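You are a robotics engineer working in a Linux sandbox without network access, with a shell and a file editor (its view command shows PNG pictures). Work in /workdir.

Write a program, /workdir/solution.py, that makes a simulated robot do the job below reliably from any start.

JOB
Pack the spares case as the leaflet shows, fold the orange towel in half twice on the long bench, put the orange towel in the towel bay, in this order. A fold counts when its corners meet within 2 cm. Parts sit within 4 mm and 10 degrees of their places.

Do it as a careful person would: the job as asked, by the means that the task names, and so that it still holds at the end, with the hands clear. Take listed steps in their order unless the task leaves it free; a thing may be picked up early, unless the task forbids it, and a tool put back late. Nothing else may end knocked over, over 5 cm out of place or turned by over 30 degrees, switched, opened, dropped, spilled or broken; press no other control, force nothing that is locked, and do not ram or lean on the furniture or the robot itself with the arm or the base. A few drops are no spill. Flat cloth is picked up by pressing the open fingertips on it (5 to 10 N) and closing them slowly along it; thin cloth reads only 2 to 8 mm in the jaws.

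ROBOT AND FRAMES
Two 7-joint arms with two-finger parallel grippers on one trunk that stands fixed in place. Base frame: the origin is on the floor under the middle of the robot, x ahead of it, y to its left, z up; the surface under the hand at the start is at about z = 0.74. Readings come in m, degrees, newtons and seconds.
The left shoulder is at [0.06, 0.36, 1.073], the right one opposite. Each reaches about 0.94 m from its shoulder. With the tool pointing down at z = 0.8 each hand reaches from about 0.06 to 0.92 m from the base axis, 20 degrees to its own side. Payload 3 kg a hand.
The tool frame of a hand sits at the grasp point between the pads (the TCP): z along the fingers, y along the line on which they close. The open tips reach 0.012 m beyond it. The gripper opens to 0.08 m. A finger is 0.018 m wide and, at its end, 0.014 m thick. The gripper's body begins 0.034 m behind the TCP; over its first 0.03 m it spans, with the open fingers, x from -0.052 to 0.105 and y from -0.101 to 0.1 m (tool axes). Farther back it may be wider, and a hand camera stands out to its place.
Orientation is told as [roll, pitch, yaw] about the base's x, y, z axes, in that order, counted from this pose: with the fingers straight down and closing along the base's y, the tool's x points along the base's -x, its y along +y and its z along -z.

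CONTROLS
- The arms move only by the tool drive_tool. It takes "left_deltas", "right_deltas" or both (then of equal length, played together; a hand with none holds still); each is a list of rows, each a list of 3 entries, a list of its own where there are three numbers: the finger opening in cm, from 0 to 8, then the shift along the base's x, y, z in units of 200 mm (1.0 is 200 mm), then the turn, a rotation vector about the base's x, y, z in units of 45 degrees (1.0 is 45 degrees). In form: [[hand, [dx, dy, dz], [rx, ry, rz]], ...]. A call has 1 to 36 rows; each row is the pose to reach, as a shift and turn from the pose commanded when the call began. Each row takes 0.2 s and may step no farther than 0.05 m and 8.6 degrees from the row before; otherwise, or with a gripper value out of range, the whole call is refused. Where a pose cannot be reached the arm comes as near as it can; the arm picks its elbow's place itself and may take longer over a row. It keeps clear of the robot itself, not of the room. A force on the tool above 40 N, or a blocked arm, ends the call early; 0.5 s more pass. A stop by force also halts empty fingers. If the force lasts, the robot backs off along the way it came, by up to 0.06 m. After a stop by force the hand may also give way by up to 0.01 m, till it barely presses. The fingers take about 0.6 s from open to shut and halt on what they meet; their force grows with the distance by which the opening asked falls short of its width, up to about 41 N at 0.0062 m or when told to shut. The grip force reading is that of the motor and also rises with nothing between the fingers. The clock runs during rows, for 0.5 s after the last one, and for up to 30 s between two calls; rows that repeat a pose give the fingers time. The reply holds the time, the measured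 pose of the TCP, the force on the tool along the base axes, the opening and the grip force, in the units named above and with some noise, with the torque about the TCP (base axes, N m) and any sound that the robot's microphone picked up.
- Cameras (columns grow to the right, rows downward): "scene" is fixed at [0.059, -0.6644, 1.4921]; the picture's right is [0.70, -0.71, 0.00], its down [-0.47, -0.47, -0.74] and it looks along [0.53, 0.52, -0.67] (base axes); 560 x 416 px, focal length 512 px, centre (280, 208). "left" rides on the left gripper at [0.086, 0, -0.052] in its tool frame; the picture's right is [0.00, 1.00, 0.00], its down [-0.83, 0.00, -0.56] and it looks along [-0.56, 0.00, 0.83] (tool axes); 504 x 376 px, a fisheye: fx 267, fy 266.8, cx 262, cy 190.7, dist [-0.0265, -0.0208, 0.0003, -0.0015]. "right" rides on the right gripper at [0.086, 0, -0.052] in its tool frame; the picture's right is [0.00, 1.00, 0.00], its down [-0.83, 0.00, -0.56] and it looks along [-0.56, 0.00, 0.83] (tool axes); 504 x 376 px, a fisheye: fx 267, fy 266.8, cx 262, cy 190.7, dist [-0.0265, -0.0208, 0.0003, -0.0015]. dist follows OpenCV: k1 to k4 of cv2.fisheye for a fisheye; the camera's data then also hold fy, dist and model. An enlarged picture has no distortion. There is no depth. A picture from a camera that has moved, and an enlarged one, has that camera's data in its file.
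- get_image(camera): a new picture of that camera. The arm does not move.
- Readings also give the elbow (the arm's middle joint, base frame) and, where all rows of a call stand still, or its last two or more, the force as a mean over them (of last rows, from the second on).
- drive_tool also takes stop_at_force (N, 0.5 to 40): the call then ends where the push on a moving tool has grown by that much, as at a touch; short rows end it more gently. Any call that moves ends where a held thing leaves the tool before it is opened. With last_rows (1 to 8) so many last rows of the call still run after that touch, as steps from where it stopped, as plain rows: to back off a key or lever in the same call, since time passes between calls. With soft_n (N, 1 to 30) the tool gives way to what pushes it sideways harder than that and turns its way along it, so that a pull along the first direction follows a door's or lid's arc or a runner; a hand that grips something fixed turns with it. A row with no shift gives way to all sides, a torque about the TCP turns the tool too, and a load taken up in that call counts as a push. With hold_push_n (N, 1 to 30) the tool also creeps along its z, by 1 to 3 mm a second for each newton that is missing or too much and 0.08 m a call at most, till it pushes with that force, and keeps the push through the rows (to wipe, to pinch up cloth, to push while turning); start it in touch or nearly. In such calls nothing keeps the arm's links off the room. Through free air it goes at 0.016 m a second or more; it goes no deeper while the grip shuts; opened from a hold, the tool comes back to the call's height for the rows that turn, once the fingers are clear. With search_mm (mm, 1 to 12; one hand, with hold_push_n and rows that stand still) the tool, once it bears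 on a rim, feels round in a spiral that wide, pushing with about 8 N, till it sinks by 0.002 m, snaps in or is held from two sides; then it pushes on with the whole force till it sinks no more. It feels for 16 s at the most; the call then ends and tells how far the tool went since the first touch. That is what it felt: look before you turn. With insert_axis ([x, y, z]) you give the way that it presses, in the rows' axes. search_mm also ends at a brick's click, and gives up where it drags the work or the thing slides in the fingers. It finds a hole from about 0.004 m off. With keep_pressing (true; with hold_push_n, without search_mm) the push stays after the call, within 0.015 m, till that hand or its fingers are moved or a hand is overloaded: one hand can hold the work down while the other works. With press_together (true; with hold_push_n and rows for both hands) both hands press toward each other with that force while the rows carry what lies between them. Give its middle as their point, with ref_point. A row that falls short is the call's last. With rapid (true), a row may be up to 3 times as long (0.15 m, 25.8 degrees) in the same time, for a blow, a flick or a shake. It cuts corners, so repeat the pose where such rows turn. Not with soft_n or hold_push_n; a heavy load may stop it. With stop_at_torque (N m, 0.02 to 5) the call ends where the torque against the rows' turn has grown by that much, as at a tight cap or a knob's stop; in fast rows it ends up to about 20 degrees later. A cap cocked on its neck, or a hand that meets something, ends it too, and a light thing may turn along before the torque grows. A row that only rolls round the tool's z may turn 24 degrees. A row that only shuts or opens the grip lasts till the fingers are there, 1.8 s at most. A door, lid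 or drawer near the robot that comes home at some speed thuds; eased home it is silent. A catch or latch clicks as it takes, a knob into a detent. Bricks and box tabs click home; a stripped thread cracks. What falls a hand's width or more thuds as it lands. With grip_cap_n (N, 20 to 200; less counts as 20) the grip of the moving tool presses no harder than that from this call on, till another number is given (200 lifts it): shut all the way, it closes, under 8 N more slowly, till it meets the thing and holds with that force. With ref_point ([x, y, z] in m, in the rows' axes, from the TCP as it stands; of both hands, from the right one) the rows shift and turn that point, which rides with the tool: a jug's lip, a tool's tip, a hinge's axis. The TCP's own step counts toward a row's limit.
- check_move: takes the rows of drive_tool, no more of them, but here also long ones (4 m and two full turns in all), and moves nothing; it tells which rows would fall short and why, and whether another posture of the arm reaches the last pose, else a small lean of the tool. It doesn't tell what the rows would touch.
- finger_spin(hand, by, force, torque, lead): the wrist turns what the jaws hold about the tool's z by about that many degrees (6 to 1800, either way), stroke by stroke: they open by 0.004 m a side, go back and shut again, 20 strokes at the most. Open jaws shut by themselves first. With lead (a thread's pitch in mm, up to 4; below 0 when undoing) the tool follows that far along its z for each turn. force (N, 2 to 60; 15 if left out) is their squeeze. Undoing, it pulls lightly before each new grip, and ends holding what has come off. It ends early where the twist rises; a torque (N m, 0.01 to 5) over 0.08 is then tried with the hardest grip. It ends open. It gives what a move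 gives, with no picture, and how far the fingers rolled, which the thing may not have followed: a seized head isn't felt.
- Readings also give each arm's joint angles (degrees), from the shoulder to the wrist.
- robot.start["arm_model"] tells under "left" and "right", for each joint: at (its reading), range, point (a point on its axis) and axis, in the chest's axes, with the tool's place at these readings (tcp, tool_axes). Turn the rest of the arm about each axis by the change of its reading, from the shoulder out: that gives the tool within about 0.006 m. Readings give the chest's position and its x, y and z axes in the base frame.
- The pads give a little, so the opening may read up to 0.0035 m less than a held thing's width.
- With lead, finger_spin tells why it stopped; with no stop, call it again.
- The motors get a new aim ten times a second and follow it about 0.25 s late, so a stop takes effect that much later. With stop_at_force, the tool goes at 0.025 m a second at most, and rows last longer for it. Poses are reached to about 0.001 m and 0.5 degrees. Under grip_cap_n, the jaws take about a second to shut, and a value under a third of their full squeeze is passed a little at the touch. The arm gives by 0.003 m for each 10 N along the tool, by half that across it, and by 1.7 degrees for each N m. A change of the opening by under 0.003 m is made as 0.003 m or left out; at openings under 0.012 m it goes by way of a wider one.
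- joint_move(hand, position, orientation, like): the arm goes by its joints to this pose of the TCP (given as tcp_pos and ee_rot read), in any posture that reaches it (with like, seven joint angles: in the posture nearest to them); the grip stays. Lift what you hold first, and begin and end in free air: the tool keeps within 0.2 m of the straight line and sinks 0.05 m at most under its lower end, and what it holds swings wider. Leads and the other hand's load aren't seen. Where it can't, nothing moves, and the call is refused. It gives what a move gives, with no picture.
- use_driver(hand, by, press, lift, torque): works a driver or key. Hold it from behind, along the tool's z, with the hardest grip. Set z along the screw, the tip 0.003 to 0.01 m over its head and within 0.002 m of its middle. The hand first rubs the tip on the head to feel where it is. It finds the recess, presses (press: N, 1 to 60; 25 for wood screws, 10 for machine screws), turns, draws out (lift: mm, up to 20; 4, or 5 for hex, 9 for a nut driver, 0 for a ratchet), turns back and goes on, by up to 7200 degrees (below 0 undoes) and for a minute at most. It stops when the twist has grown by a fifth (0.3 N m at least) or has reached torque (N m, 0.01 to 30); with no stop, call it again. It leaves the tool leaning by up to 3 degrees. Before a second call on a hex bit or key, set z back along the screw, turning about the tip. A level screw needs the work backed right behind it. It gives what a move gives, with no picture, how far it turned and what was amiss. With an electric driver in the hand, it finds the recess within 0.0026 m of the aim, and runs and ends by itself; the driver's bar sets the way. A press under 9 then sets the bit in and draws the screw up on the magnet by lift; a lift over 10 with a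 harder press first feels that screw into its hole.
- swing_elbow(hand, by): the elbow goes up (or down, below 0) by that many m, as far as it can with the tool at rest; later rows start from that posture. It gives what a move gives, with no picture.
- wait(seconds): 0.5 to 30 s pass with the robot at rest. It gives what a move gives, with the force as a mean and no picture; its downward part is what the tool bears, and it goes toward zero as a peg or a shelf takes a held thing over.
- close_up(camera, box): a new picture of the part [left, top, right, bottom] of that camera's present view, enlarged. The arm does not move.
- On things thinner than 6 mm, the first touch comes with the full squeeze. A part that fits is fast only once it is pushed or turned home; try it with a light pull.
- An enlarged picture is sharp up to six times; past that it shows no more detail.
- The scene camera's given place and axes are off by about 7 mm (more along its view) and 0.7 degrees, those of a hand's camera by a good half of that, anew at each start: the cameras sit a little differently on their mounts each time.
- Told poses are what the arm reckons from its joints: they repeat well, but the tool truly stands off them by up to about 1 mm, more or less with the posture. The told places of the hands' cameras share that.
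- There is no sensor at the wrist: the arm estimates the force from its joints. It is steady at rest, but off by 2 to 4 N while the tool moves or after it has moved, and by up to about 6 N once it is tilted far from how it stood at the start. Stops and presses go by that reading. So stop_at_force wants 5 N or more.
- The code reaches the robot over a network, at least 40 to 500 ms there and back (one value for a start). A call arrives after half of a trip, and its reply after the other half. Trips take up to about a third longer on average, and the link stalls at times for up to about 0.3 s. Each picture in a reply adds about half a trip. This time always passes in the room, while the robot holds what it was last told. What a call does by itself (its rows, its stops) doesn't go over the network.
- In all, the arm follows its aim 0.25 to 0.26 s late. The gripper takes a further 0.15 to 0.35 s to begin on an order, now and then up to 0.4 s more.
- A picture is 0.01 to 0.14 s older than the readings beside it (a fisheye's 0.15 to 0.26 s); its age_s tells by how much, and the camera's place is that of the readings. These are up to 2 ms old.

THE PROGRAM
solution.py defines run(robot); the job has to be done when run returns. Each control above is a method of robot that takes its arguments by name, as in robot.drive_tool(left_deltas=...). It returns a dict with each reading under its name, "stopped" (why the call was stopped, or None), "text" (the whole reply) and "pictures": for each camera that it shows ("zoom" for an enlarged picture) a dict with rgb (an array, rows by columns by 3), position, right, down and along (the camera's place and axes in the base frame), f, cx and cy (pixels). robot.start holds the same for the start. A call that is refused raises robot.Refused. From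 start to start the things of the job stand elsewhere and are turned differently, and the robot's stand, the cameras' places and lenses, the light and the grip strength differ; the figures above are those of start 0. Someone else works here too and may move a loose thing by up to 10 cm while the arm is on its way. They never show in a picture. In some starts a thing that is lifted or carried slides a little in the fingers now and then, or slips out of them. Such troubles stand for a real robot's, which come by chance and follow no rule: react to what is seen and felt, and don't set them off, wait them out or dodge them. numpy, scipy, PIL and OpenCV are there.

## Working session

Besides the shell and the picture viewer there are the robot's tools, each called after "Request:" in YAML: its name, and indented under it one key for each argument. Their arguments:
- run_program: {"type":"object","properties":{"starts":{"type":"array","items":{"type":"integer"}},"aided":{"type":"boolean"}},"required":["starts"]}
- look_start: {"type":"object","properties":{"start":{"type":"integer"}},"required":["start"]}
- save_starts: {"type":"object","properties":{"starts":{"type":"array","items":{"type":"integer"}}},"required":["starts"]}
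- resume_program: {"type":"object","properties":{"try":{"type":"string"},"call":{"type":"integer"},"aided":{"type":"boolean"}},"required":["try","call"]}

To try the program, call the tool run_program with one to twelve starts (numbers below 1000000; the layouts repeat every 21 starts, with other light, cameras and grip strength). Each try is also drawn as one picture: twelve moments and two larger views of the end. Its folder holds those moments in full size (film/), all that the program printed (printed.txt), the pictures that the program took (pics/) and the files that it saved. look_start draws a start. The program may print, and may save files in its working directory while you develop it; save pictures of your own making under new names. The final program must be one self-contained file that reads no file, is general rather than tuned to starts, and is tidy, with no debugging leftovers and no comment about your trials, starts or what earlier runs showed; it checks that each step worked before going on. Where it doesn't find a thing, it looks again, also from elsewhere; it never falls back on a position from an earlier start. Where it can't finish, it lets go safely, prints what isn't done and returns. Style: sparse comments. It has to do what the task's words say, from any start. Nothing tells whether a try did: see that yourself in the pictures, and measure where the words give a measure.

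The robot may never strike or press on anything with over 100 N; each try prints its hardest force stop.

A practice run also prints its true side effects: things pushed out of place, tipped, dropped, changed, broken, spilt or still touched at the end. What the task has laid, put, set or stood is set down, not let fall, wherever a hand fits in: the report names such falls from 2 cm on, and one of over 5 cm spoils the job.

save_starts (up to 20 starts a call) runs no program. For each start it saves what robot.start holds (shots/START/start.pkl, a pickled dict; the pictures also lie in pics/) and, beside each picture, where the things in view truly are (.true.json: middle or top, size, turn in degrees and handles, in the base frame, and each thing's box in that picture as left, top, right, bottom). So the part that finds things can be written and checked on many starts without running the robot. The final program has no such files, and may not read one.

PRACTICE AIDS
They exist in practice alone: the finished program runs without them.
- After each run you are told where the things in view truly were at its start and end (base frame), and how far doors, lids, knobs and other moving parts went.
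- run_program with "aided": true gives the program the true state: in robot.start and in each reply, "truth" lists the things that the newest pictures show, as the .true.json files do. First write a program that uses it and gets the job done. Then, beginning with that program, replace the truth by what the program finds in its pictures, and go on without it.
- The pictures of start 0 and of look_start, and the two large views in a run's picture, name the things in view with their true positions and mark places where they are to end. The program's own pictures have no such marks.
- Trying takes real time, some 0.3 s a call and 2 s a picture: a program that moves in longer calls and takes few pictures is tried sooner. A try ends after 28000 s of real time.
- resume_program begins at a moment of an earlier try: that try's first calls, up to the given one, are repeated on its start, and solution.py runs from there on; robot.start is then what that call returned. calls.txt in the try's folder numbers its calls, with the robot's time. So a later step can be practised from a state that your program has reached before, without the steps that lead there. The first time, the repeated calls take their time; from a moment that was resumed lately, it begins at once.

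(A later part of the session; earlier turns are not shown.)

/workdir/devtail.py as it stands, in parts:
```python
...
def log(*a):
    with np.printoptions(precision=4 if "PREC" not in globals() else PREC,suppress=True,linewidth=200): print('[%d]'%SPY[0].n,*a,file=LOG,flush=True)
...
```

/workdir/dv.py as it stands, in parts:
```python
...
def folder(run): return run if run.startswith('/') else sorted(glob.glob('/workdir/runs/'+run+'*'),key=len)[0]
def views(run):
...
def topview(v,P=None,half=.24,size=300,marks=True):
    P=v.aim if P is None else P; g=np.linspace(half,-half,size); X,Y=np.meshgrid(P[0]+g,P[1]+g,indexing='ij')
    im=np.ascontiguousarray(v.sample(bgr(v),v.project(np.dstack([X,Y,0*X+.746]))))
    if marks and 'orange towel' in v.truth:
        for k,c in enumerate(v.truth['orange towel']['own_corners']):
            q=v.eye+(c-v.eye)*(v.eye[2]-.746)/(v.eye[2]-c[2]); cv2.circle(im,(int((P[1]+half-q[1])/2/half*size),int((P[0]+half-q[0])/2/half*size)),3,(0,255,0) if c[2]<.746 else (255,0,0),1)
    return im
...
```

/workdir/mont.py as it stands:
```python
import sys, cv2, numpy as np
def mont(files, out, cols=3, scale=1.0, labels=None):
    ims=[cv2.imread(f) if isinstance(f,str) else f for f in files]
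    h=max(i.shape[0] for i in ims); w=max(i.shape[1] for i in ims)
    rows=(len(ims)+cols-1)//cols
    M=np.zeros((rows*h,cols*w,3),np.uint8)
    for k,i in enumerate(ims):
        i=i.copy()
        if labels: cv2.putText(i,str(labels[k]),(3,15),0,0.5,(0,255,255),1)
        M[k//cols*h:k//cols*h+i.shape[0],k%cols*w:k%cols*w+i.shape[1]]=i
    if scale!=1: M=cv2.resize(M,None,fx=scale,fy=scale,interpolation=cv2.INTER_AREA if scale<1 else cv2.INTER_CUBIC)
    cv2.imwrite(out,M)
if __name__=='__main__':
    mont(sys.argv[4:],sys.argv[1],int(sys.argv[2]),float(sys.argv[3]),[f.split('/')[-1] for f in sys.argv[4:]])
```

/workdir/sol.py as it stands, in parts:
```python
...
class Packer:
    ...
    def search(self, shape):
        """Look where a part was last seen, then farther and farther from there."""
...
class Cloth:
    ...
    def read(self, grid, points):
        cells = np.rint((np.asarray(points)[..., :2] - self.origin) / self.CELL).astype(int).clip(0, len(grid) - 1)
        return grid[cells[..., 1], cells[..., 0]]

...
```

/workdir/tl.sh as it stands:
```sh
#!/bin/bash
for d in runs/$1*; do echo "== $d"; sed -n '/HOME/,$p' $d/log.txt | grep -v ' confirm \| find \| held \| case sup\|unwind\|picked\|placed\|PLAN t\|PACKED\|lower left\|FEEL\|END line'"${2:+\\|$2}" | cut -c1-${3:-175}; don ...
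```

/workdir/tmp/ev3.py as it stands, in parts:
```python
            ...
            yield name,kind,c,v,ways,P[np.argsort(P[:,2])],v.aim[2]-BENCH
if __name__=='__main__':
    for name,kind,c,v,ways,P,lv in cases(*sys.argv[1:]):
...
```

```bash
cd /workdir; grep 'END\|EXCEPTION' runs/105_*/log.txt | cut -c1-200; for s in 21 22 24 25 29; do ./tl.sh 105_start$s 'lay to\|FLAT sil\|spread_by\|    ph \|ARC\|plan cost\|LOOK 1\|lift True\|HOME\|END' | cut -c1-130; echo "lays: $(grep -c 'lay to' runs/105_start$s/log.txt)"; done
```

```text
runs/105_start21/log.txt:[219] END linesp 2.0/0 sealpo 2.0/0 greapo 1.1/0 moutmo 2.1/0 markbe 2.3/0 defobo 1.2/0 valvin 0.8/0 valvst 0.7/0 inflni 2.0/0 torcba 0.6/0
runs/105_start21/log.txt:[680] END linesp 2.0/0 sealpo 2.0/0 greapo 1.1/0 moutmo 2.1/0 markbe 2.3/0 defobo 1.2/0 valvin 0.8/0 valvst 0.7/0 inflni 2.0/0 torcba 0.6/0
runs/105_start21/log.txt:[680] END towel TRUE d [ 73 170 203 218 257 270] z [3 3 2 2] t 1702.4 real 2361.732430458069
runs/105_start22/log.txt:[335] END linesp 0.6/0 sealpo 0.6/0 greapo 1.8/0 moutmo 2.2/0 markbe 2.1/0 defobo 2.1/0 valvin 1.4/0 valvst 2.3/0 inflni 2.1/0 torcba 2.0/0
runs/105_start22/log.txt:[675] END linesp 0.6/0 sealpo 0.6/0 greapo 1.8/0 moutmo 2.2/0 markbe 2.1/0 defobo 2.1/0 valvin 1.4/0 valvst 2.3/0 inflni 2.1/0 torcba 2.0/0
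runs/105_start22/log.txt:[675] END towel TRUE d [  3 150 153 153 264 267] z [8 3 3 3] t 1701.5 real 2101.8636906147003
runs/105_start24/log.txt:[331] END linesp 2.1/0 sealpo 1.0/0 greapo 0.6/0 moutmo 1.5/0 markbe 0.4/0 defobo 2.0/0 valvin 0.8/0 valvst 1.9/0 inflni 1.9/0 torcba 0.9/0
runs/105_start24/log.txt:[682] END linesp 2.1/0 sealpo 1.0/0 greapo 0.6/0 moutmo 1.5/0 markbe 0.4/0 defobo 2.0/0 valvin 0.8/0 valvst 1.9/0 inflni 1.9/0 torcba 0.9/0
runs/105_start24/log.txt:[682] END towel TRUE d [ 4  7  8 11 12 13] z [24  3  7 14] t 1701.6 real 2217.986732006073
runs/105_start25/log.txt:[332] END linesp 0.4/0 sealpo 1.4/0 greapo 2.7/0 moutmo 1.7/0 markbe 1.2/0 defobo 2.0/0 valvin 1.8/0 valvst 2.4/0 inflni 5.3/27 torcba 3.0/0
runs/105_start25/log.txt:[339] END linesp 0.4/0 sealpo 1.4/0 greapo 2.7/0 moutmo 1.7/0 markbe 1.2/0 defobo 2.0/0 valvin 1.8/0 valvst 2.4/0 inflni 5.3/27 torcba 3.0/0
runs/105_start25/log.txt:[702] END linesp 0.4/0 sealpo 1.4/0 greapo 2.7/0 moutmo 1.7/0 markbe 1.2/0 defobo 2.0/0 valvin 1.8/0 valvst 2.4/0 inflni 5.3/27 torcba 3.0/0
runs/105_start25/log.txt:[702] END towel TRUE d [237 239 268 268 353 364] z [22  9  1  3] t 1702.9 real 2134.4809534549713
runs/105_start29/log.txt:[192] END linesp 0.3/0 sealpo 0.3/0 greapo 1.6/0 moutmo 2.1/0 markbe 1.3/0 defobo 1.3/0 valvin 2.9/0 valvst 1.7/0 inflni 2.0/0 torcba 2.4/0
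runs/105_start29/log.txt:[629] END linesp 0.3/0 sealpo 0.3/0 greapo 1.6/0 moutmo 2.1/0 markbe 1.3/0 defobo 1.3/0 valvin 2.9/0 valvst 1.7/0 inflni 2.0/0 torcba 2.4/0
runs/105_start29/log.txt:[629] END towel TRUE d [  9 126 168 171 262 268] z [265  99 239 260] t 1700.8 real 2395.6049752235413
runs/105_start30/log.txt:[301] END linesp 1.0/0 sealpo 1.1/0 greapo 2.1/0 moutmo 2.6/0 markbe 1.3/0 defobo 2.6/0 valvin 2.2/0 valvst 2.8/0 inflni 2.3/0 torcba 3.0/0
runs/105_start30/log.txt:[618] END linesp 1.0/0 sealpo 1.1/0 greapo 2.1/0 moutmo 2.6/0 markbe 1.3/0 defobo 2.6/0 valvin 2.2/0 valvst 2.8/0 inflni 2.3/0 torcba 3.0/0
runs/105_start30/log.txt:[618] END towel TRUE d [179 217 218 266 276 354] z [3 3 5 1] t 1702.1 real 2169.0749790668488
runs/105_start31/log.txt:[305] END linesp 2.1/0 sealpo 1.0/0 greapo 0.4/0 moutmo 1.4/0 markbe 1.7/0 defobo 1.0/0 valvin 1.9/0 valvst 2.1/0 inflni 1.8/0 torcba 0.6/0
runs/105_start31/log.txt:[440] END linesp 2.1/0 sealpo 1.0/0 greapo 0.4/0 moutmo 1.4/0 markbe 1.7/0 defobo 1.0/0 valvin 1.9/0 valvst 2.1/0 inflni 1.8/0 torcba 0.6/0
runs/105_start31/log.txt:[441] END linesp 2.1/0 sealpo 1.0/0 greapo 0.4/0 moutmo 1.4/0 markbe 1.7/0 defobo 1.0/0 valvin 1.9/0 valvst 2.1/0 inflni 1.8/0 torcba 0.6/0
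runs/105_start31/log.txt:[441] END towel TRUE d [ 4  7  9 10 11 14] z [31  8 15 24] t 1068.6 real 1291.393925666809
runs/105_start33/log.txt:[226] END linesp 1.0/0 sealpo 1.6/0 greapo 2.3/0 moutmo 1.3/0 markbe 1.9/0 defobo 1.6/0 valvin 2.1/0 valvst 1.0/0 inflni 2.8/0 torcba 1.6/0
runs/105_start33/log.txt:[697] END linesp 1.0/0 sealpo 1.6/0 greapo 2.3/0 moutmo 1.3/0 markbe 1.9/0 defobo 1.6/0 valvin 2.1/0 valvst 1.0/0 inflni 2.8/0 torcba 1.6/0
runs/105_start33/log.txt:[697] END towel TRUE d [ 6  7  7 12 13 17] z [17 11  3 22] t 1701.8 real 2313.0704877376556
runs/105_start34/log.txt:[237] END linesp 0.3/0 sealpo 1.3/0 greapo 1.8/0 moutmo 0.7/0 markbe 0.3/0 defobo 2.0/0 valvin 2.3/0 valvst 2.9/0 inflni 1.7/0 torcba 1.8/0
runs/105_start34/log.txt:[693] END linesp 0.3/0 sealpo 1.3/0 greapo 1.8/0 moutmo 0.7/0 markbe 0.3/0 defobo 2.0/0 valvin 2.3/0 valvst 2.9/0 inflni 1.7/0 torcba 1.8/0
runs/105_start34/log.txt:[693] END towel TRUE d [ 12 124 150 151 252 255] z [279 261 262  88] t 1700.2 real 2613.468462705612
runs/105_start35/log.txt:[219] END linesp 2.3/0 sealpo 1.3/0 greapo 1.0/0 moutmo 1.7/0 markbe 1.2/0 defobo 1.2/0 valvin 0.7/0 valvst 1.5/0 inflni 1.1/0 torcba 1.9/0
runs/105_start35/log.txt:[654] END linesp 2.3/0 sealpo 1.3/0 greapo 1.0/0 moutmo 1.7/0 markbe 1.2/0 defobo 1.2/0 valvin 0.7/0 valvst 1.5/0 inflni 1.1/0 torcba 1.9/0
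runs/105_start35/log.txt:[655] END linesp 2.3/0 sealpo 1.3/0 greapo 1.0/0 moutmo 1.7/0 markbe 1.2/0 defobo 1.2/0 valvin 0.7/0 valvst 1.5/0 inflni 1.1/0 torcba 1.9/0
runs/105_start35/log.txt:[655] END towel TRUE d [ 4  4  5  8  9 13] z [14 22 28  8] t 1556.9 real 2125.269066095352
== runs/105_start21
[247]   lift False [('l', [0.687, 0.002], 0.0402), ('r', [0.524, -0.131], 0.0406)]
[303] LOOK 2 t=680 [ 0.636 -0.059] sides [280 138 293 144] stray 18 TRUE d [ 19  30 258 275 275 292] z [ 3  3  5 12]
[307]   STRIP est [[18, -8], [17, 24]] gap 25.0 TRUE [[17, -8], [18, 24]] A moved [[-8, -2], [-6, -13]] err [[2, 1], [3, 1], [3, 2
[319] FOLD FAILED t=728
[341] LOOK 2 t=774 [ 0.656 -0.054] sides [282 133 290 145] stray 9 TRUE d [ 16  16 265 275 278 287] z [13 15  3  6]
[345]   STRIP est [[10, -12], [14, 10]] gap 15.5 TRUE [[9, -13], [13, 9]] A moved [[0, -3], [-3, -7]] err [[2, 1], [3, 2], [2, 1],
[357] LOOK 4 t=806 [ 0.656 -0.13 ] sides [135 132 152 142] stray 5 TRUE d [ 6 11 13 16 16 17] z [ 9 15 20  3]
[359]   STACK est [[20, -6], [8, 1], [8, -4]] gap 20.9 20.9 TRUE [[10, -13], [14, -9], [-1, -13]] gap 16.6 A'-aim [0, -1] A moved 
[366] FOLD FAILED t=845
[420] LOOK 2 t=987 [ 0.653 -0.05 ] sides [132 284 146 288] stray 14 TRUE d [ 12  17 262 272 277 286] z [ 3  3 11 21]
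[424]   STRIP est [[7, -7], [15, 10]] gap 12.9 TRUE [[9, -8], [15, 9]] A moved [[1, -1], [-2, -6]] err [[-1, 2], [-3, 2], [-2, 2],
[436] LOOK 4 t=1020 [0.647 0.024] sides [134 134 139 150] stray 5 TRUE d [ 5 10 11 12 12 16] z [ 3 24 19 10]
[438]   STACK est [[15, -10], [11, -2], [3, -12]] gap 18.2 18.2 TRUE [[10, -6], [13, -9], [3, -12]] gap 16.4 A'-aim [5, -4] A move
[446] FOLD FAILED t=1053
[487] LOOK 2 t=1154 [ 0.661 -0.048] sides [283 142 291 134] stray 8 TRUE d [ 10  18 257 267 274 284] z [14  7  3  3]
[491]   STRIP est [[11, 11], [16, 5]] gap 16.0 TRUE [[10, -2], [17, 5]] A moved [[1, 6], [-1, -6]] err [[-2, -11], [-1, 2], [-2, 1
[503] LOOK 4 t=1187 [0.66  0.028] sides [138 135 139 151] stray 7 TRUE d [ 7  8  9 11 11 16] z [15  7  3 23]
[505]   STACK est [[11, 11], [16, 11], [12, 3]] gap 19.5 19.5 TRUE [[11, -2], [13, -10], [6, -9]] gap 16.4 A'-aim [10, -1] A moved
[513] FOLD FAILED t=1220
[614] LOOK 2 t=1497 [ 0.646 -0.056] sides [286 131 283 145] stray 11 TRUE d [ 18  21 258 270 274 285] z [17 18  4  4]
[618]   STRIP est [[11, -18], [15, 10]] gap 21.7 TRUE [[11, -18], [16, 8]] A moved [[-1, 4], [-5, -5]] err [[2, 1], [2, 1], [2, 2]
[629] FOLD FAILED t=1543
lays: 19
== runs/105_start22
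[463]   lift False [('l', [0.585, 0.013], 0.0398), ('r', [0.479, -0.169], 0.0403)]
[520] LOOK 2 t=1268 [ 0.474 -0.128] sides [135 286 135 283] stray 11 TRUE d [ 12  13 262 271 274 283] z [ 9  4  8 14]
[524]   STRIP est [[8, -9], [12, 1]] gap 12.0 TRUE [[9, -9], [12, -1]] A moved [[2, -3], [-1, -3]] err [[0, -2], [-1, -2], [0, 0],
[538] LOOK 4 t=1313 [ 0.474 -0.055] sides [151 138 135 143] stray 12 TRUE d [ 3  6  9 13 13 16] z [18 21  4  9]
[540]   STACK est [[14, -9], [13, 0], [2, 0]] gap 16.1 16.1 TRUE [[9, -9], [12, -10], [0, -6]] gap 15.6 A'-aim [4, 0] A moved [3, 
[540] FOLDED t=1317
[560] LOOK 4 t=1365 [ 0.682 -0.447] sides [109 148 134 160] stray 11 TRUE d [ 4  5  9 12 13 15] z [20 26  9 14]
[560]   in_bay True
[562]   STACK est [[9, -20], [9, -10], [2, -11]] gap 21.6 21.6 TRUE [[4, -12], [10, -11], [0, -12]] gap 14.9
[569]   put_away False
[655] LOOK 2 t=1648 [ 0.469 -0.134] sides [275 133 280 133] stray 5 TRUE d [  6   9 266 271 272 278] z [12  3 10 14]
[659]   STRIP est [[8, -9], [0, 7]] gap 23.9 TRUE [[5, -7], [6, -1]] A moved [[7, -7], [0, 2]] err [[-3, 0], [0, -2], [-6, 0], [0,
[671] FOLD FAILED t=1691
lays: 15
== runs/105_start24
[565] LOOK 2 t=1385 [0.593 0.056] sides [132 282 143 290] stray 11 TRUE d [ 12  18 265 276 277 288] z [8 9 3 4]
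[569]   STRIP est [[10, -4], [11, 12]] gap 17.3 TRUE [[11, -4], [12, 13]] A moved [[-2, -4], [-1, -8]] err [[0, 0], [0, 0], [-1, 0
[581] FOLD FAILED t=1435
[655] LOOK 2 t=1634 [0.623 0.057] sides [136 281 136 290] stray 10 TRUE d [ 12  13 266 275 278 287] z [ 3  3  8 16]
[659]   STRIP est [[9, -9], [10, 1]] gap 13.0 TRUE [[9, -10], [12, 0]] A moved [[2, -6], [-3, -7]] err [[1, -1], [1, 0], [-1, 0], 
[672] LOOK 4 t=1677 [0.624 0.132] sides [136 132 147 145] stray 7 TRUE d [ 4  7  8 11 12 13] z [24  3  7 14]
[674]   STACK est [[6, -10], [10, -7], [2, -9]] gap 12.7 12.7 TRUE [[6, -10], [10, -8], [-1, -8]] gap 12.8 A'-aim [4, -2] A moved 
[674] FOLDED t=1680
lays: 18
== runs/105_start25
[422] LOOK 2 t=945 [0.617 0.073] sides [281 141 287 133] stray 9 TRUE d [ 13  15 263 272 276 285] z [ 3  3 11 20]
[426]   STRIP est [[9, -12], [14, 8]] gap 15.2 TRUE [[9, -12], [13, 5]] A moved [[0, -1], [-7, -7]] err [[-1, 0], [-1, 0], [1, 2],
[432] LOOK 2 t=968 [0.617 0.073] sides [281 142 287 132] stray 9 TRUE d [ 13  15 263 272 276 285] z [ 3  3 11 20]
[436]   STRIP est [[9, -12], [12, 7]] gap 15.2 TRUE [[9, -12], [13, 5]] A moved [[0, -1], [-7, -7]] err [[0, -1], [0, -2], [0, 2],
[442] LOOK 2 t=990 [0.617 0.073] sides [282 142 287 133] stray 9 TRUE d [ 13  15 263 272 276 285] z [ 3  3 11 20]
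[446]   STRIP est [[9, -13], [12, 7]] gap 15.7 TRUE [[9, -12], [13, 5]] A moved [[0, -1], [-7, -7]] err [[0, -2], [0, -3], [-1, 2]
[460] LOOK 4 t=1030 [0.617 0.072] sides [276 138 281 131] stray 9 TRUE d [ 13  15 263 272 276 285] z [ 3  3 11 20]
[462]   STACK est [[9, -12], [-21, -44], [-32, -51]] gap 60.9 62.5 TRUE [[9, -12], [-263, -1], [-276, -6]] gap 284.8 A'-aim [-276,
[470] FOLD FAILED t=1069
[522]   lift False [('l', [0.418, 0.18], 0.0499), ('r', [0.424, -0.029], 0.0497)]
[522] FOLD FAILED t=1202
[560] LOOK 2 t=1300 [0.639 0.081] sides [137 281 138 289] stray 11 TRUE d [ 11  18 266 276 277 287] z [ 4  3 12 15]
[565]   STRIP est [[10, -14], [11, 3]] gap 17.1 TRUE [[10, -15], [11, 3]] A moved [[0, 0], [-3, -4]] err [[0, -1], [0, 0], [1, 1],
[578] LOOK 4 t=1347 [0.64  0.153] sides [136 130 145 146] stray 6 TRUE d [ 4 11 12 13 18 19] z [21  3  9 14]
[580]   STACK est [[9, -15], [12, -11], [0, -11]] gap 17.8 17.8 TRUE [[11, -15], [13, -12], [0, -11]] gap 18.6 A'-aim [1, -1] A mo
[587] FOLD FAILED t=1373
lays: 16
== runs/105_start29
[258] LOOK 2 t=614 [ 0.507 -0.095] sides [288 143 278 132] stray 13 TRUE d [ 10  21 264 274 279 288] z [ 3 15  4  3]
[262]   STRIP est [[10, -6], [14, 16]] gap 18.4 TRUE [[9, -5], [15, 14]] A moved [[0, -7], [0, -11]] err [[-2, 0], [0, -1], [0, 0]
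[273] FOLD FAILED t=660
[340]   lift False [('l', [0.579, -0.18], 0.0421)]
[403]   lift False [('l', [0.683, 0.004], 0.04), ('r', [0.664, -0.223], 0.04)]
[527] LOOK 2 t=1425 [ 0.503 -0.092] sides [133 291 139 283] stray 9 TRUE d [ 13  22 257 268 277 288] z [13  4  3 10]
[531]   STRIP est [[11, -6], [21, 10]] gap 12.4 TRUE [[11, -6], [20, 10]] A moved [[-3, 4], [-3, -9]] err [[1, -1], [0, -1], [1, -
[546] LOOK 4 t=1475 [ 0.5  -0.02] sides [132 146 140 144] stray 7 TRUE d [ 5  7 10 13 15 17] z [10 21  3  5]
[548]   STACK est [[10, -5], [8, 0], [8, -8]] gap 11.0 11.0 TRUE [[11, -6], [15, 0], [14, -10]] gap 17.2 A'-aim [2, -1] A moved [-
[548] FOLDED t=1478
[568] LOOK 4 t=1526 [ 0.646 -0.592] sides [144 103 141 143] stray 12 TRUE d [ 6  7 11 18 18 24] z [12 24  8  8]
[568]   in_bay True
[570]   STACK est [[3, -6], [3, 0], [3, -8]] gap 9.0 9.0 TRUE [[17, -7], [18, 0], [22, -10]] gap 24.2
[578]   put_away False
[616] LOOK 2 t=1661 [ 0.508 -0.093] sides [285 141 285 141] stray 11 TRUE d [ 18  18 265 273 277 285] z [12  3  3 15]
[620]   STRIP est [[8, -16], [14, -14]] gap 18.3 TRUE [[8, -16], [12, -13]] A moved [[0, -1], [1, -5]] err [[0, -1], [-1, -1], [3,
lays: 21
```

```bash
cd /workdir; for s in 30 31 33 34 35; do ./tl.sh 105_start$s 'lay to\|FLAT sil\|spread_by\|    ph \|ARC\|plan cost\|LOOK 1\|lift True\|HOME\|END\|LOOK 2\|in_bay' | cut -c1-125; echo "lays: $(grep -c 'lay to' runs/105_start$s/log.txt)"; done; cat tmp/c2.py; cat dv.py
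```

```text
== runs/105_start30
[376]   STRIP est [[11, -12], [14, 6]] gap 16.1 TRUE [[12, -14], [13, 6]] A moved [[-1, -3], [1, -5]] err [[1, -2], [0, 0], [
[391] LOOK 4 t=992 [0.479 0.076] sides [150 139 143 144] stray 9 TRUE d [ 8 13 19 19 25 33] z [ 7 11 20  5]
[393]   STACK est [[13, -13], [30, -13], [18, -18]] gap 32.4 32.4 TRUE [[11, -15], [30, -13], [18, -18]] gap 32.7 A'-aim [15,
[401] FOLD FAILED t=1027
[534]   STRIP est [[7, -11], [7, -2]] gap 15.7 TRUE [[7, -11], [8, -5]] A moved [[2, -3], [-8, -7]] err [[0, -1], [0, -1], [1
[549] LOOK 4 t=1485 [0.478 0.098] sides [151 139 142 147] stray 15 TRUE d [11 14 16 26 30 40] z [10  3 17  7]
[551]   STACK est [[10, -11], [35, -17], [19, -16]] gap 38.5 38.5 TRUE [[7, -9], [36, -17], [22, -14]] gap 39.8 A'-aim [21, -
[558] FOLD FAILED t=1515
lays: 16
== runs/105_start31
[318]   lift False [('r', [0.717, -0.143], 0.0421)]
[333]   lift False [('l', [0.597, -0.009], 0.0398), ('r', [0.715, -0.16], 0.0403)]
[394]   STRIP est [[5, -6], [11, 6]] gap 13.2 TRUE [[3, -5], [11, 5]] A moved [[0, -7], [0, -8]] err [[-2, 0], [1, -1], [1, 1
[409] LOOK 4 t=988 [ 0.505 -0.022] sides [151 132 134 136] stray 6 TRUE d [ 4  6  8  9 10 14] z [26  3 10 19]
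[411]   STACK est [[5, -4], [10, -2], [-4, 0]] gap 14.1 14.1 TRUE [[4, -4], [8, -4], [-6, -5]] gap 14.0 A'-aim [-2, 1] A move
[411] FOLDED t=992
[432] LOOK 4 t=1047 [ 0.514 -0.573] sides [132 138 134 149] stray 9 TRUE d [ 4  7  9 10 11 14] z [31  8 15 24]
[434]   STACK est [[2, -14], [7, -12], [-7, -10]] gap 13.9 14.1 TRUE [[3, -3], [7, -9], [-7, -7]] gap 13.6
[434]   put_away True
[434] INSPECT
[440] INSPECTED [] t=1063
lays: 2
== runs/105_start33
[255]   lift False [('l', [0.603, -0.034], 0.0403), ('r', [0.525, -0.158], 0.04)]
[315]   STRIP est [[13, -4], [21, 25]] gap 25.1 TRUE [[16, -4], [23, 25]] A moved [[-2, -3], [-2, -10]] err [[3, 1], [-1, 1],
[326] FOLD FAILED t=737
[369]   STRIP est [[8, -12], [12, 7]] gap 13.9 TRUE [[7, -11], [13, 7]] A moved [[1, -3], [-4, -5]] err [[1, 0], [2, -1], [1,
[381] LOOK 4 t=867 [ 0.641 -0.182] sides [147 137 133 153] stray 10 TRUE d [ 2 11 12 15 16 21] z [22 14  9  3]
[383]   STACK est [[8, -10], [23, -3], [6, -7]] gap 23.3 23.3 TRUE [[6, -10], [20, -6], [4, -10]] gap 20.9 A'-aim [8, 1] A mo
[390] FOLD FAILED t=896
[450]   STRIP est [[8, -6], [16, 14]] gap 15.5 TRUE [[10, -8], [16, 12]] A moved [[0, 0], [-1, -4]] err [[0, -1], [-1, 2], [-
[462] LOOK 4 t=1072 [ 0.638 -0.024] sides [133 145 141 141] stray 6 TRUE d [ 7  9 11 14 15 17] z [15 21  3  9]
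[464]   STACK est [[8, -6], [8, 2], [8, -10]] gap 13.2 13.2 TRUE [[13, -6], [11, 1], [10, -14]] gap 17.2 A'-aim [7, -2] A mov
[464] FOLDED t=1076
[484] LOOK 4 t=1124 [ 0.477 -0.376] sides [136 136 155 121] stray 8 TRUE d [ 3  8  8 16 23 23] z [21 28  8 16]
[486]   STACK est [[5, -6], [6, 13], [5, -10]] gap 23.5 23.5 TRUE [[-4, -7], [-3, 0], [1, -23]] gap 23.1
[494]   put_away False
[676]   STRIP est [[12, -9], [12, 2]] gap 15.4 TRUE [[13, -9], [13, 2]] A moved [[1, -1], [-1, -3]] err [[0, 0], [-1, 0], [1,
[690] LOOK 4 t=1686 [ 0.624 -0.025] sides [137 133 142 144] stray 6 TRUE d [ 6  7  7 12 13 17] z [17 11  3 22]
[692]   STACK est [[13, -10], [12, -4], [2, -6]] gap 16.7 16.7 TRUE [[14, -10], [8, -9], [2, -7]] gap 17.0 A'-aim [3, 0] A mo
[692] FOLDED t=1690
lays: 19
== runs/105_start34
[293]   STRIP est [[9, -8], [15, 20]] gap 21.4 TRUE [[7, -7], [16, 21]] A moved [[1, -9], [0, -8]] err [[-2, 0], [0, -1], [0,
[305] FOLD FAILED t=665
[598] TROUBLE in spread : the towel does not come to lie flat
[598] TROUBLE in fold_twice : the towel does not come to lie flat
lays: 24
== runs/105_start35
[310]   lift False [('l', [0.387, -0.187], 0.042)]
[400]   lift False [('l', [0.531, -0.24], 0.0418)]
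[460] TROUBLE in spread : the towel does not come to lie flat
[460] TROUBLE in fold_twice : the towel does not come to lie flat
[558]   STRIP est [[2, -21], [6, -6]] gap 21.2 TRUE [[1, -55], [15, -9]] A moved [[-5, 8], [-3, -12]] err [[-2, 0], [-1, 33],
[569] FOLD FAILED t=1369
[612]   STRIP est [[10, -2], [11, 11]] gap 16.4 TRUE [[9, -2], [12, 11]] A moved [[1, -9], [0, -8]] err [[-2, -1], [-1, -1], 
[624] LOOK 4 t=1485 [ 0.604 -0.246] sides [131 142 148 144] stray 6 TRUE d [ 5  5  9  9 12 14] z [ 8 16 22  3]
[626]   STACK est [[10, -2], [10, 4], [0, -1]] gap 11.6 11.6 TRUE [[9, -2], [9, 3], [-3, -4]] gap 13.9 A'-aim [1, 5] A moved 
[626] FOLDED t=1489
[646] LOOK 4 t=1538 [ 0.498 -0.624] sides [138 133 139 132] stray 5 TRUE d [ 4  4  5  8  9 13] z [14 22 28  8]
[648]   STACK est [[7, -2], [8, 5], [-3, -1]] gap 12.5 12.5 TRUE [[4, -1], [8, 0], [-5, -2]] gap 13.2
[648]   put_away True
[648] INSPECT
[654] INSPECTED [] t=1552
lays: 20
import sys; sys.path.insert(0,'/workdir')
from dv import *
ims=[];labs=[]
for a in sys.argv[1:]:
    run,ns=a.split(':'); V=[v for v in views(run) if v.by=='look']
    for n in map(int,ns.split(',')):
        vs=[v for v in V if v.n<=n][-3:]
        for v in vs: sol.hide_hand(v)
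        c=sol.Cloth(vs,vs[0].aim,.0042*{.24:1,.27:1,.2:2}.get(vs[0].radius,4))
        ims.append(clothpic(c,vs[2],380,.2)); labs.append('%s %d'%(run,n))
mont(ims,'/workdir/tmp/o.png',2,1,labs)
import pickle, glob, cv2, numpy as np
from mont import mont
import sol
def folder(run): return run if run.startswith('/') else sorted(glob.glob('/workdir/runs/'+run+'*'),key=len)[0]
def views(run):
    run=folder(run)
    out=[]; f=open(run+'/views.pkl','rb')
    while True:
        try: r=pickle.load(f)
        except EOFError: break
        d=r['data']; d['rgb']=cv2.imdecode(d['rgb'],1); v=sol.View(d,r['mount'])
        v.mount=r['mount']; v.hand,v.tool,v.opening,v.n,v.truth,v.by,v.aim,v.radius=r['hand'],r['tool'],r['opening'],r['n'],r['truth'],r['by'],r['centre'],r['radius']
        out.append(v)
    return out
def bgr(v): return np.ascontiguousarray(v.rgb[:,:,::-1])
def shape_of(name): return [s for s in sol.SHAPES if name.endswith(s.name)][0]
def overlay(part,v,size=200,half=None,draw=True):
    d=sol.norm(v.eye-part.centre); half=half or max(part.shape.height/2,part.shape.radius)*1.25+.004; h=v.focal[0]*half/d
    u=v.project(part.centre); k=size/2/h
    im=cv2.warpAffine(bgr(v),np.array([[k,0,size/2-k*u[0]],[0,k,size/2-k*u[1]]]),(size,size),flags=cv2.INTER_CUBIC)
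    if draw:
      P,_=part.outline(v.eye)
      for q in (v.project(part.world(P))-u)*k+size/2: cv2.circle(im,(int(q[0]*16),int(q[1]*16)),10,(0,255,0) if part.shape.key!='green' else (0,0,255),-1,cv2.LINE_AA,4)
    return im
def calibrated(s,run='010'):
    V=views(f'/workdir/runs/{run}_start{s}')
    for h,ks in (('left',(2,4,6)),('right',(3,5,7))):
        m,_=sol.fit_mount([V[k] for k in ks])
        for v in V:
            if v.hand==h: v.remount(m); sol.hide_hand(v); v.mount=m
    return V
def topview(v,P=None,half=.24,size=300,marks=True):
    P=v.aim if P is None else P; g=np.linspace(half,-half,size); X,Y=np.meshgrid(P[0]+g,P[1]+g,indexing='ij')
    im=np.ascontiguousarray(v.sample(bgr(v),v.project(np.dstack([X,Y,0*X+.746]))))
    if marks and 'orange towel' in v.truth:
        for k,c in enumerate(v.truth['orange towel']['own_corners']):
            q=v.eye+(c-v.eye)*(v.eye[2]-.746)/(v.eye[2]-c[2]); cv2.circle(im,(int((P[1]+half-q[1])/2/half*size),int((P[0]+half-q[0])/2/half*size)),3,(0,255,0) if c[2]<.746 else (255,0,0),1)
    return im
def clothpic(c,v,size=400,half=.24):
    im=topview(v,c.centre,half,size); P=c.centre
    px=lambda q: (int((P[1]+half-q[1])/2/half*size),int((P[0]+half-q[0])/2/half*size))
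    g=np.linspace(half,-half,size); X,Y=np.meshgrid(P[0]+g,P[1]+g,indexing='ij'); W=np.dstack([X,Y])
    H=cv2.applyColorMap(np.uint8((c.read(c.height,W)/.03).clip(0,1)*255),cv2.COLORMAP_JET)*c.read(c.mask,W)[...,None]
    for k in c.corners:
        for w,l in zip(k.ways,k.lengths): cv2.line(H,px(k.point),px(k.point+w*l),(255,255,255) if k.score>.3 else (110,110,110),1)
        cv2.putText(H,'%.2f'%k.score,px(k.point-.014*(k.ways[0]+k.ways[1])+[0,.02,0]),0,.4,(255,255,255),1)
    cv2.putText(H,'%s'%c.whole,(3,12),0,.4,(255,255,255),1)
    return np.hstack([im,H])
def cloths(run,by='look'):
    V=[v for v in views(run) if v.by==by]
    for v in V: sol.hide_hand(v)
    return [(sol.Cloth(V[i:i+3],V[i].aim,.0042*{.24:1,.27:1,.2:2}.get(V[i].radius,4)),V[i+2]) for i in range(0,len(V)-2,3)]
def tsite(T):
    S=lambda n,half,k='centre': sol.Slab(T[n][k],T[n]['yaw'],half) if n in T else None
    return sol.Site(S('long bench',sol.BENCH_HALF,'top'),S('spares board',sol.BOARD_HALF),S('yellow spares case',sol.CASE_HALF),S('spares leaflet',sol.LEAFLET_HALF),{})

def surveyed(run):
    V=views(run); M={}
    for h in sol.SIDE:
        M[h],sup=sol.fit_mount([v for v in V[:6] if v.hand==h])
        for v in V:
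            if v.hand==h: v.remount(M[h]); sol.hide_hand(v); v.sup=sup
    return V,M

def dataset(s):
    run,site,M=pickle.load(open('/workdir/tmp/sites.pkl','rb'))[s]; V=views(run)
    for v in V: v.remount(M[v.hand]); sol.hide_hand(v)
    return V,site,V[-1].truth
def tpart(T,sh): return [t for n,t in T.items() if n.endswith(sh.name)][0]
LAYOUTS=[s for s in range(21) if s!=2]
```

```bash
cd /workdir; cat > tmp/seq.py <<'EOF'
import sys,re; sys.path.insert(0,'/workdir')
from dv import *
def seq(run,lo=0,hi=9999,size=230,half=.22):
    V=[v for v in views(run) if v.by=='look']; L=open(folder(run)+'/log.txt').read().split('\n'); out=[]
    idx=[i for i,l in enumerate(L) if ' LOOK ' in l]
    for i,j in zip(idx,idx[1:]+[len(L)]):
        n=int(L[i][1:L[i].index(']')])
        if not lo<=n<=hi: continue
        v=[v for v in V if v.n<=n][-1]; c=np.array(re.search(r't=\d+ \[(.*?)\]',L[i]).group(1).split(),float); P=np.r_[c,.74]
        im=topview(v,P,half,size); px=lambda q: (int((P[1]+half-q[1])/2/half*size),int((P[0]+half-q[0])/2/half*size)); lab=str(n)
        for l in L[i:j]:
            if 'lift ' in l and 'ph ' not in l:
                for h,q,g in eval(l[l.index('[(') :]): cv2.drawMarker(im,px(q),(255,255,255) if 'True' in l else (0,0,0),cv2.MARKER_TILTED_CROSS,9,2); lab+=' %s%.0f'%(h,g*1000)
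            if 'lay to' in l: lab+=' s'+l.split('sense ')[1].replace(' span ','/')
            if 'SHORT' in l: lab+='!'
            if 'ARC' in l: lab+=' F'
        out.append((im,lab))
    return out
if __name__=='__main__':
    O=[]
    for a in sys.argv[1:]:
        r,*x=a.split(':'); O+=seq(r,*map(int,x))
    mont([o[0] for o in O],'/workdir/tmp/o.png',6,1,[o[1] for o in O])
EOF
python3 tmp/seq.py 105_start34:300:720
```

```text
(no output)
```

View /workdir/tmp/o.png

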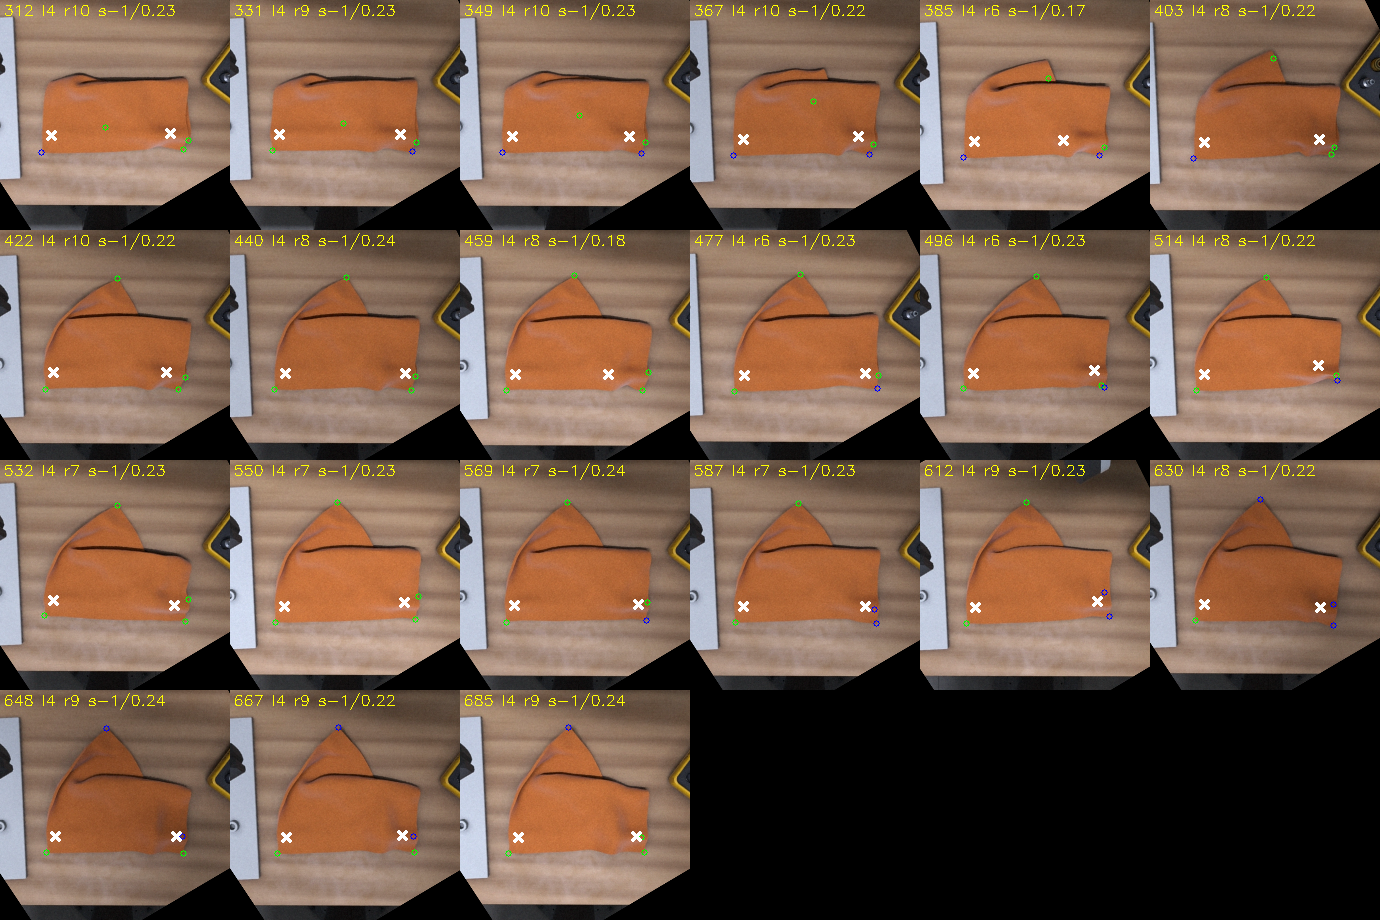

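```bash
cd /workdir; python3 tmp/seq.py 105_start29:190:530 105_start22:335:520
```

```text
(no output)
```

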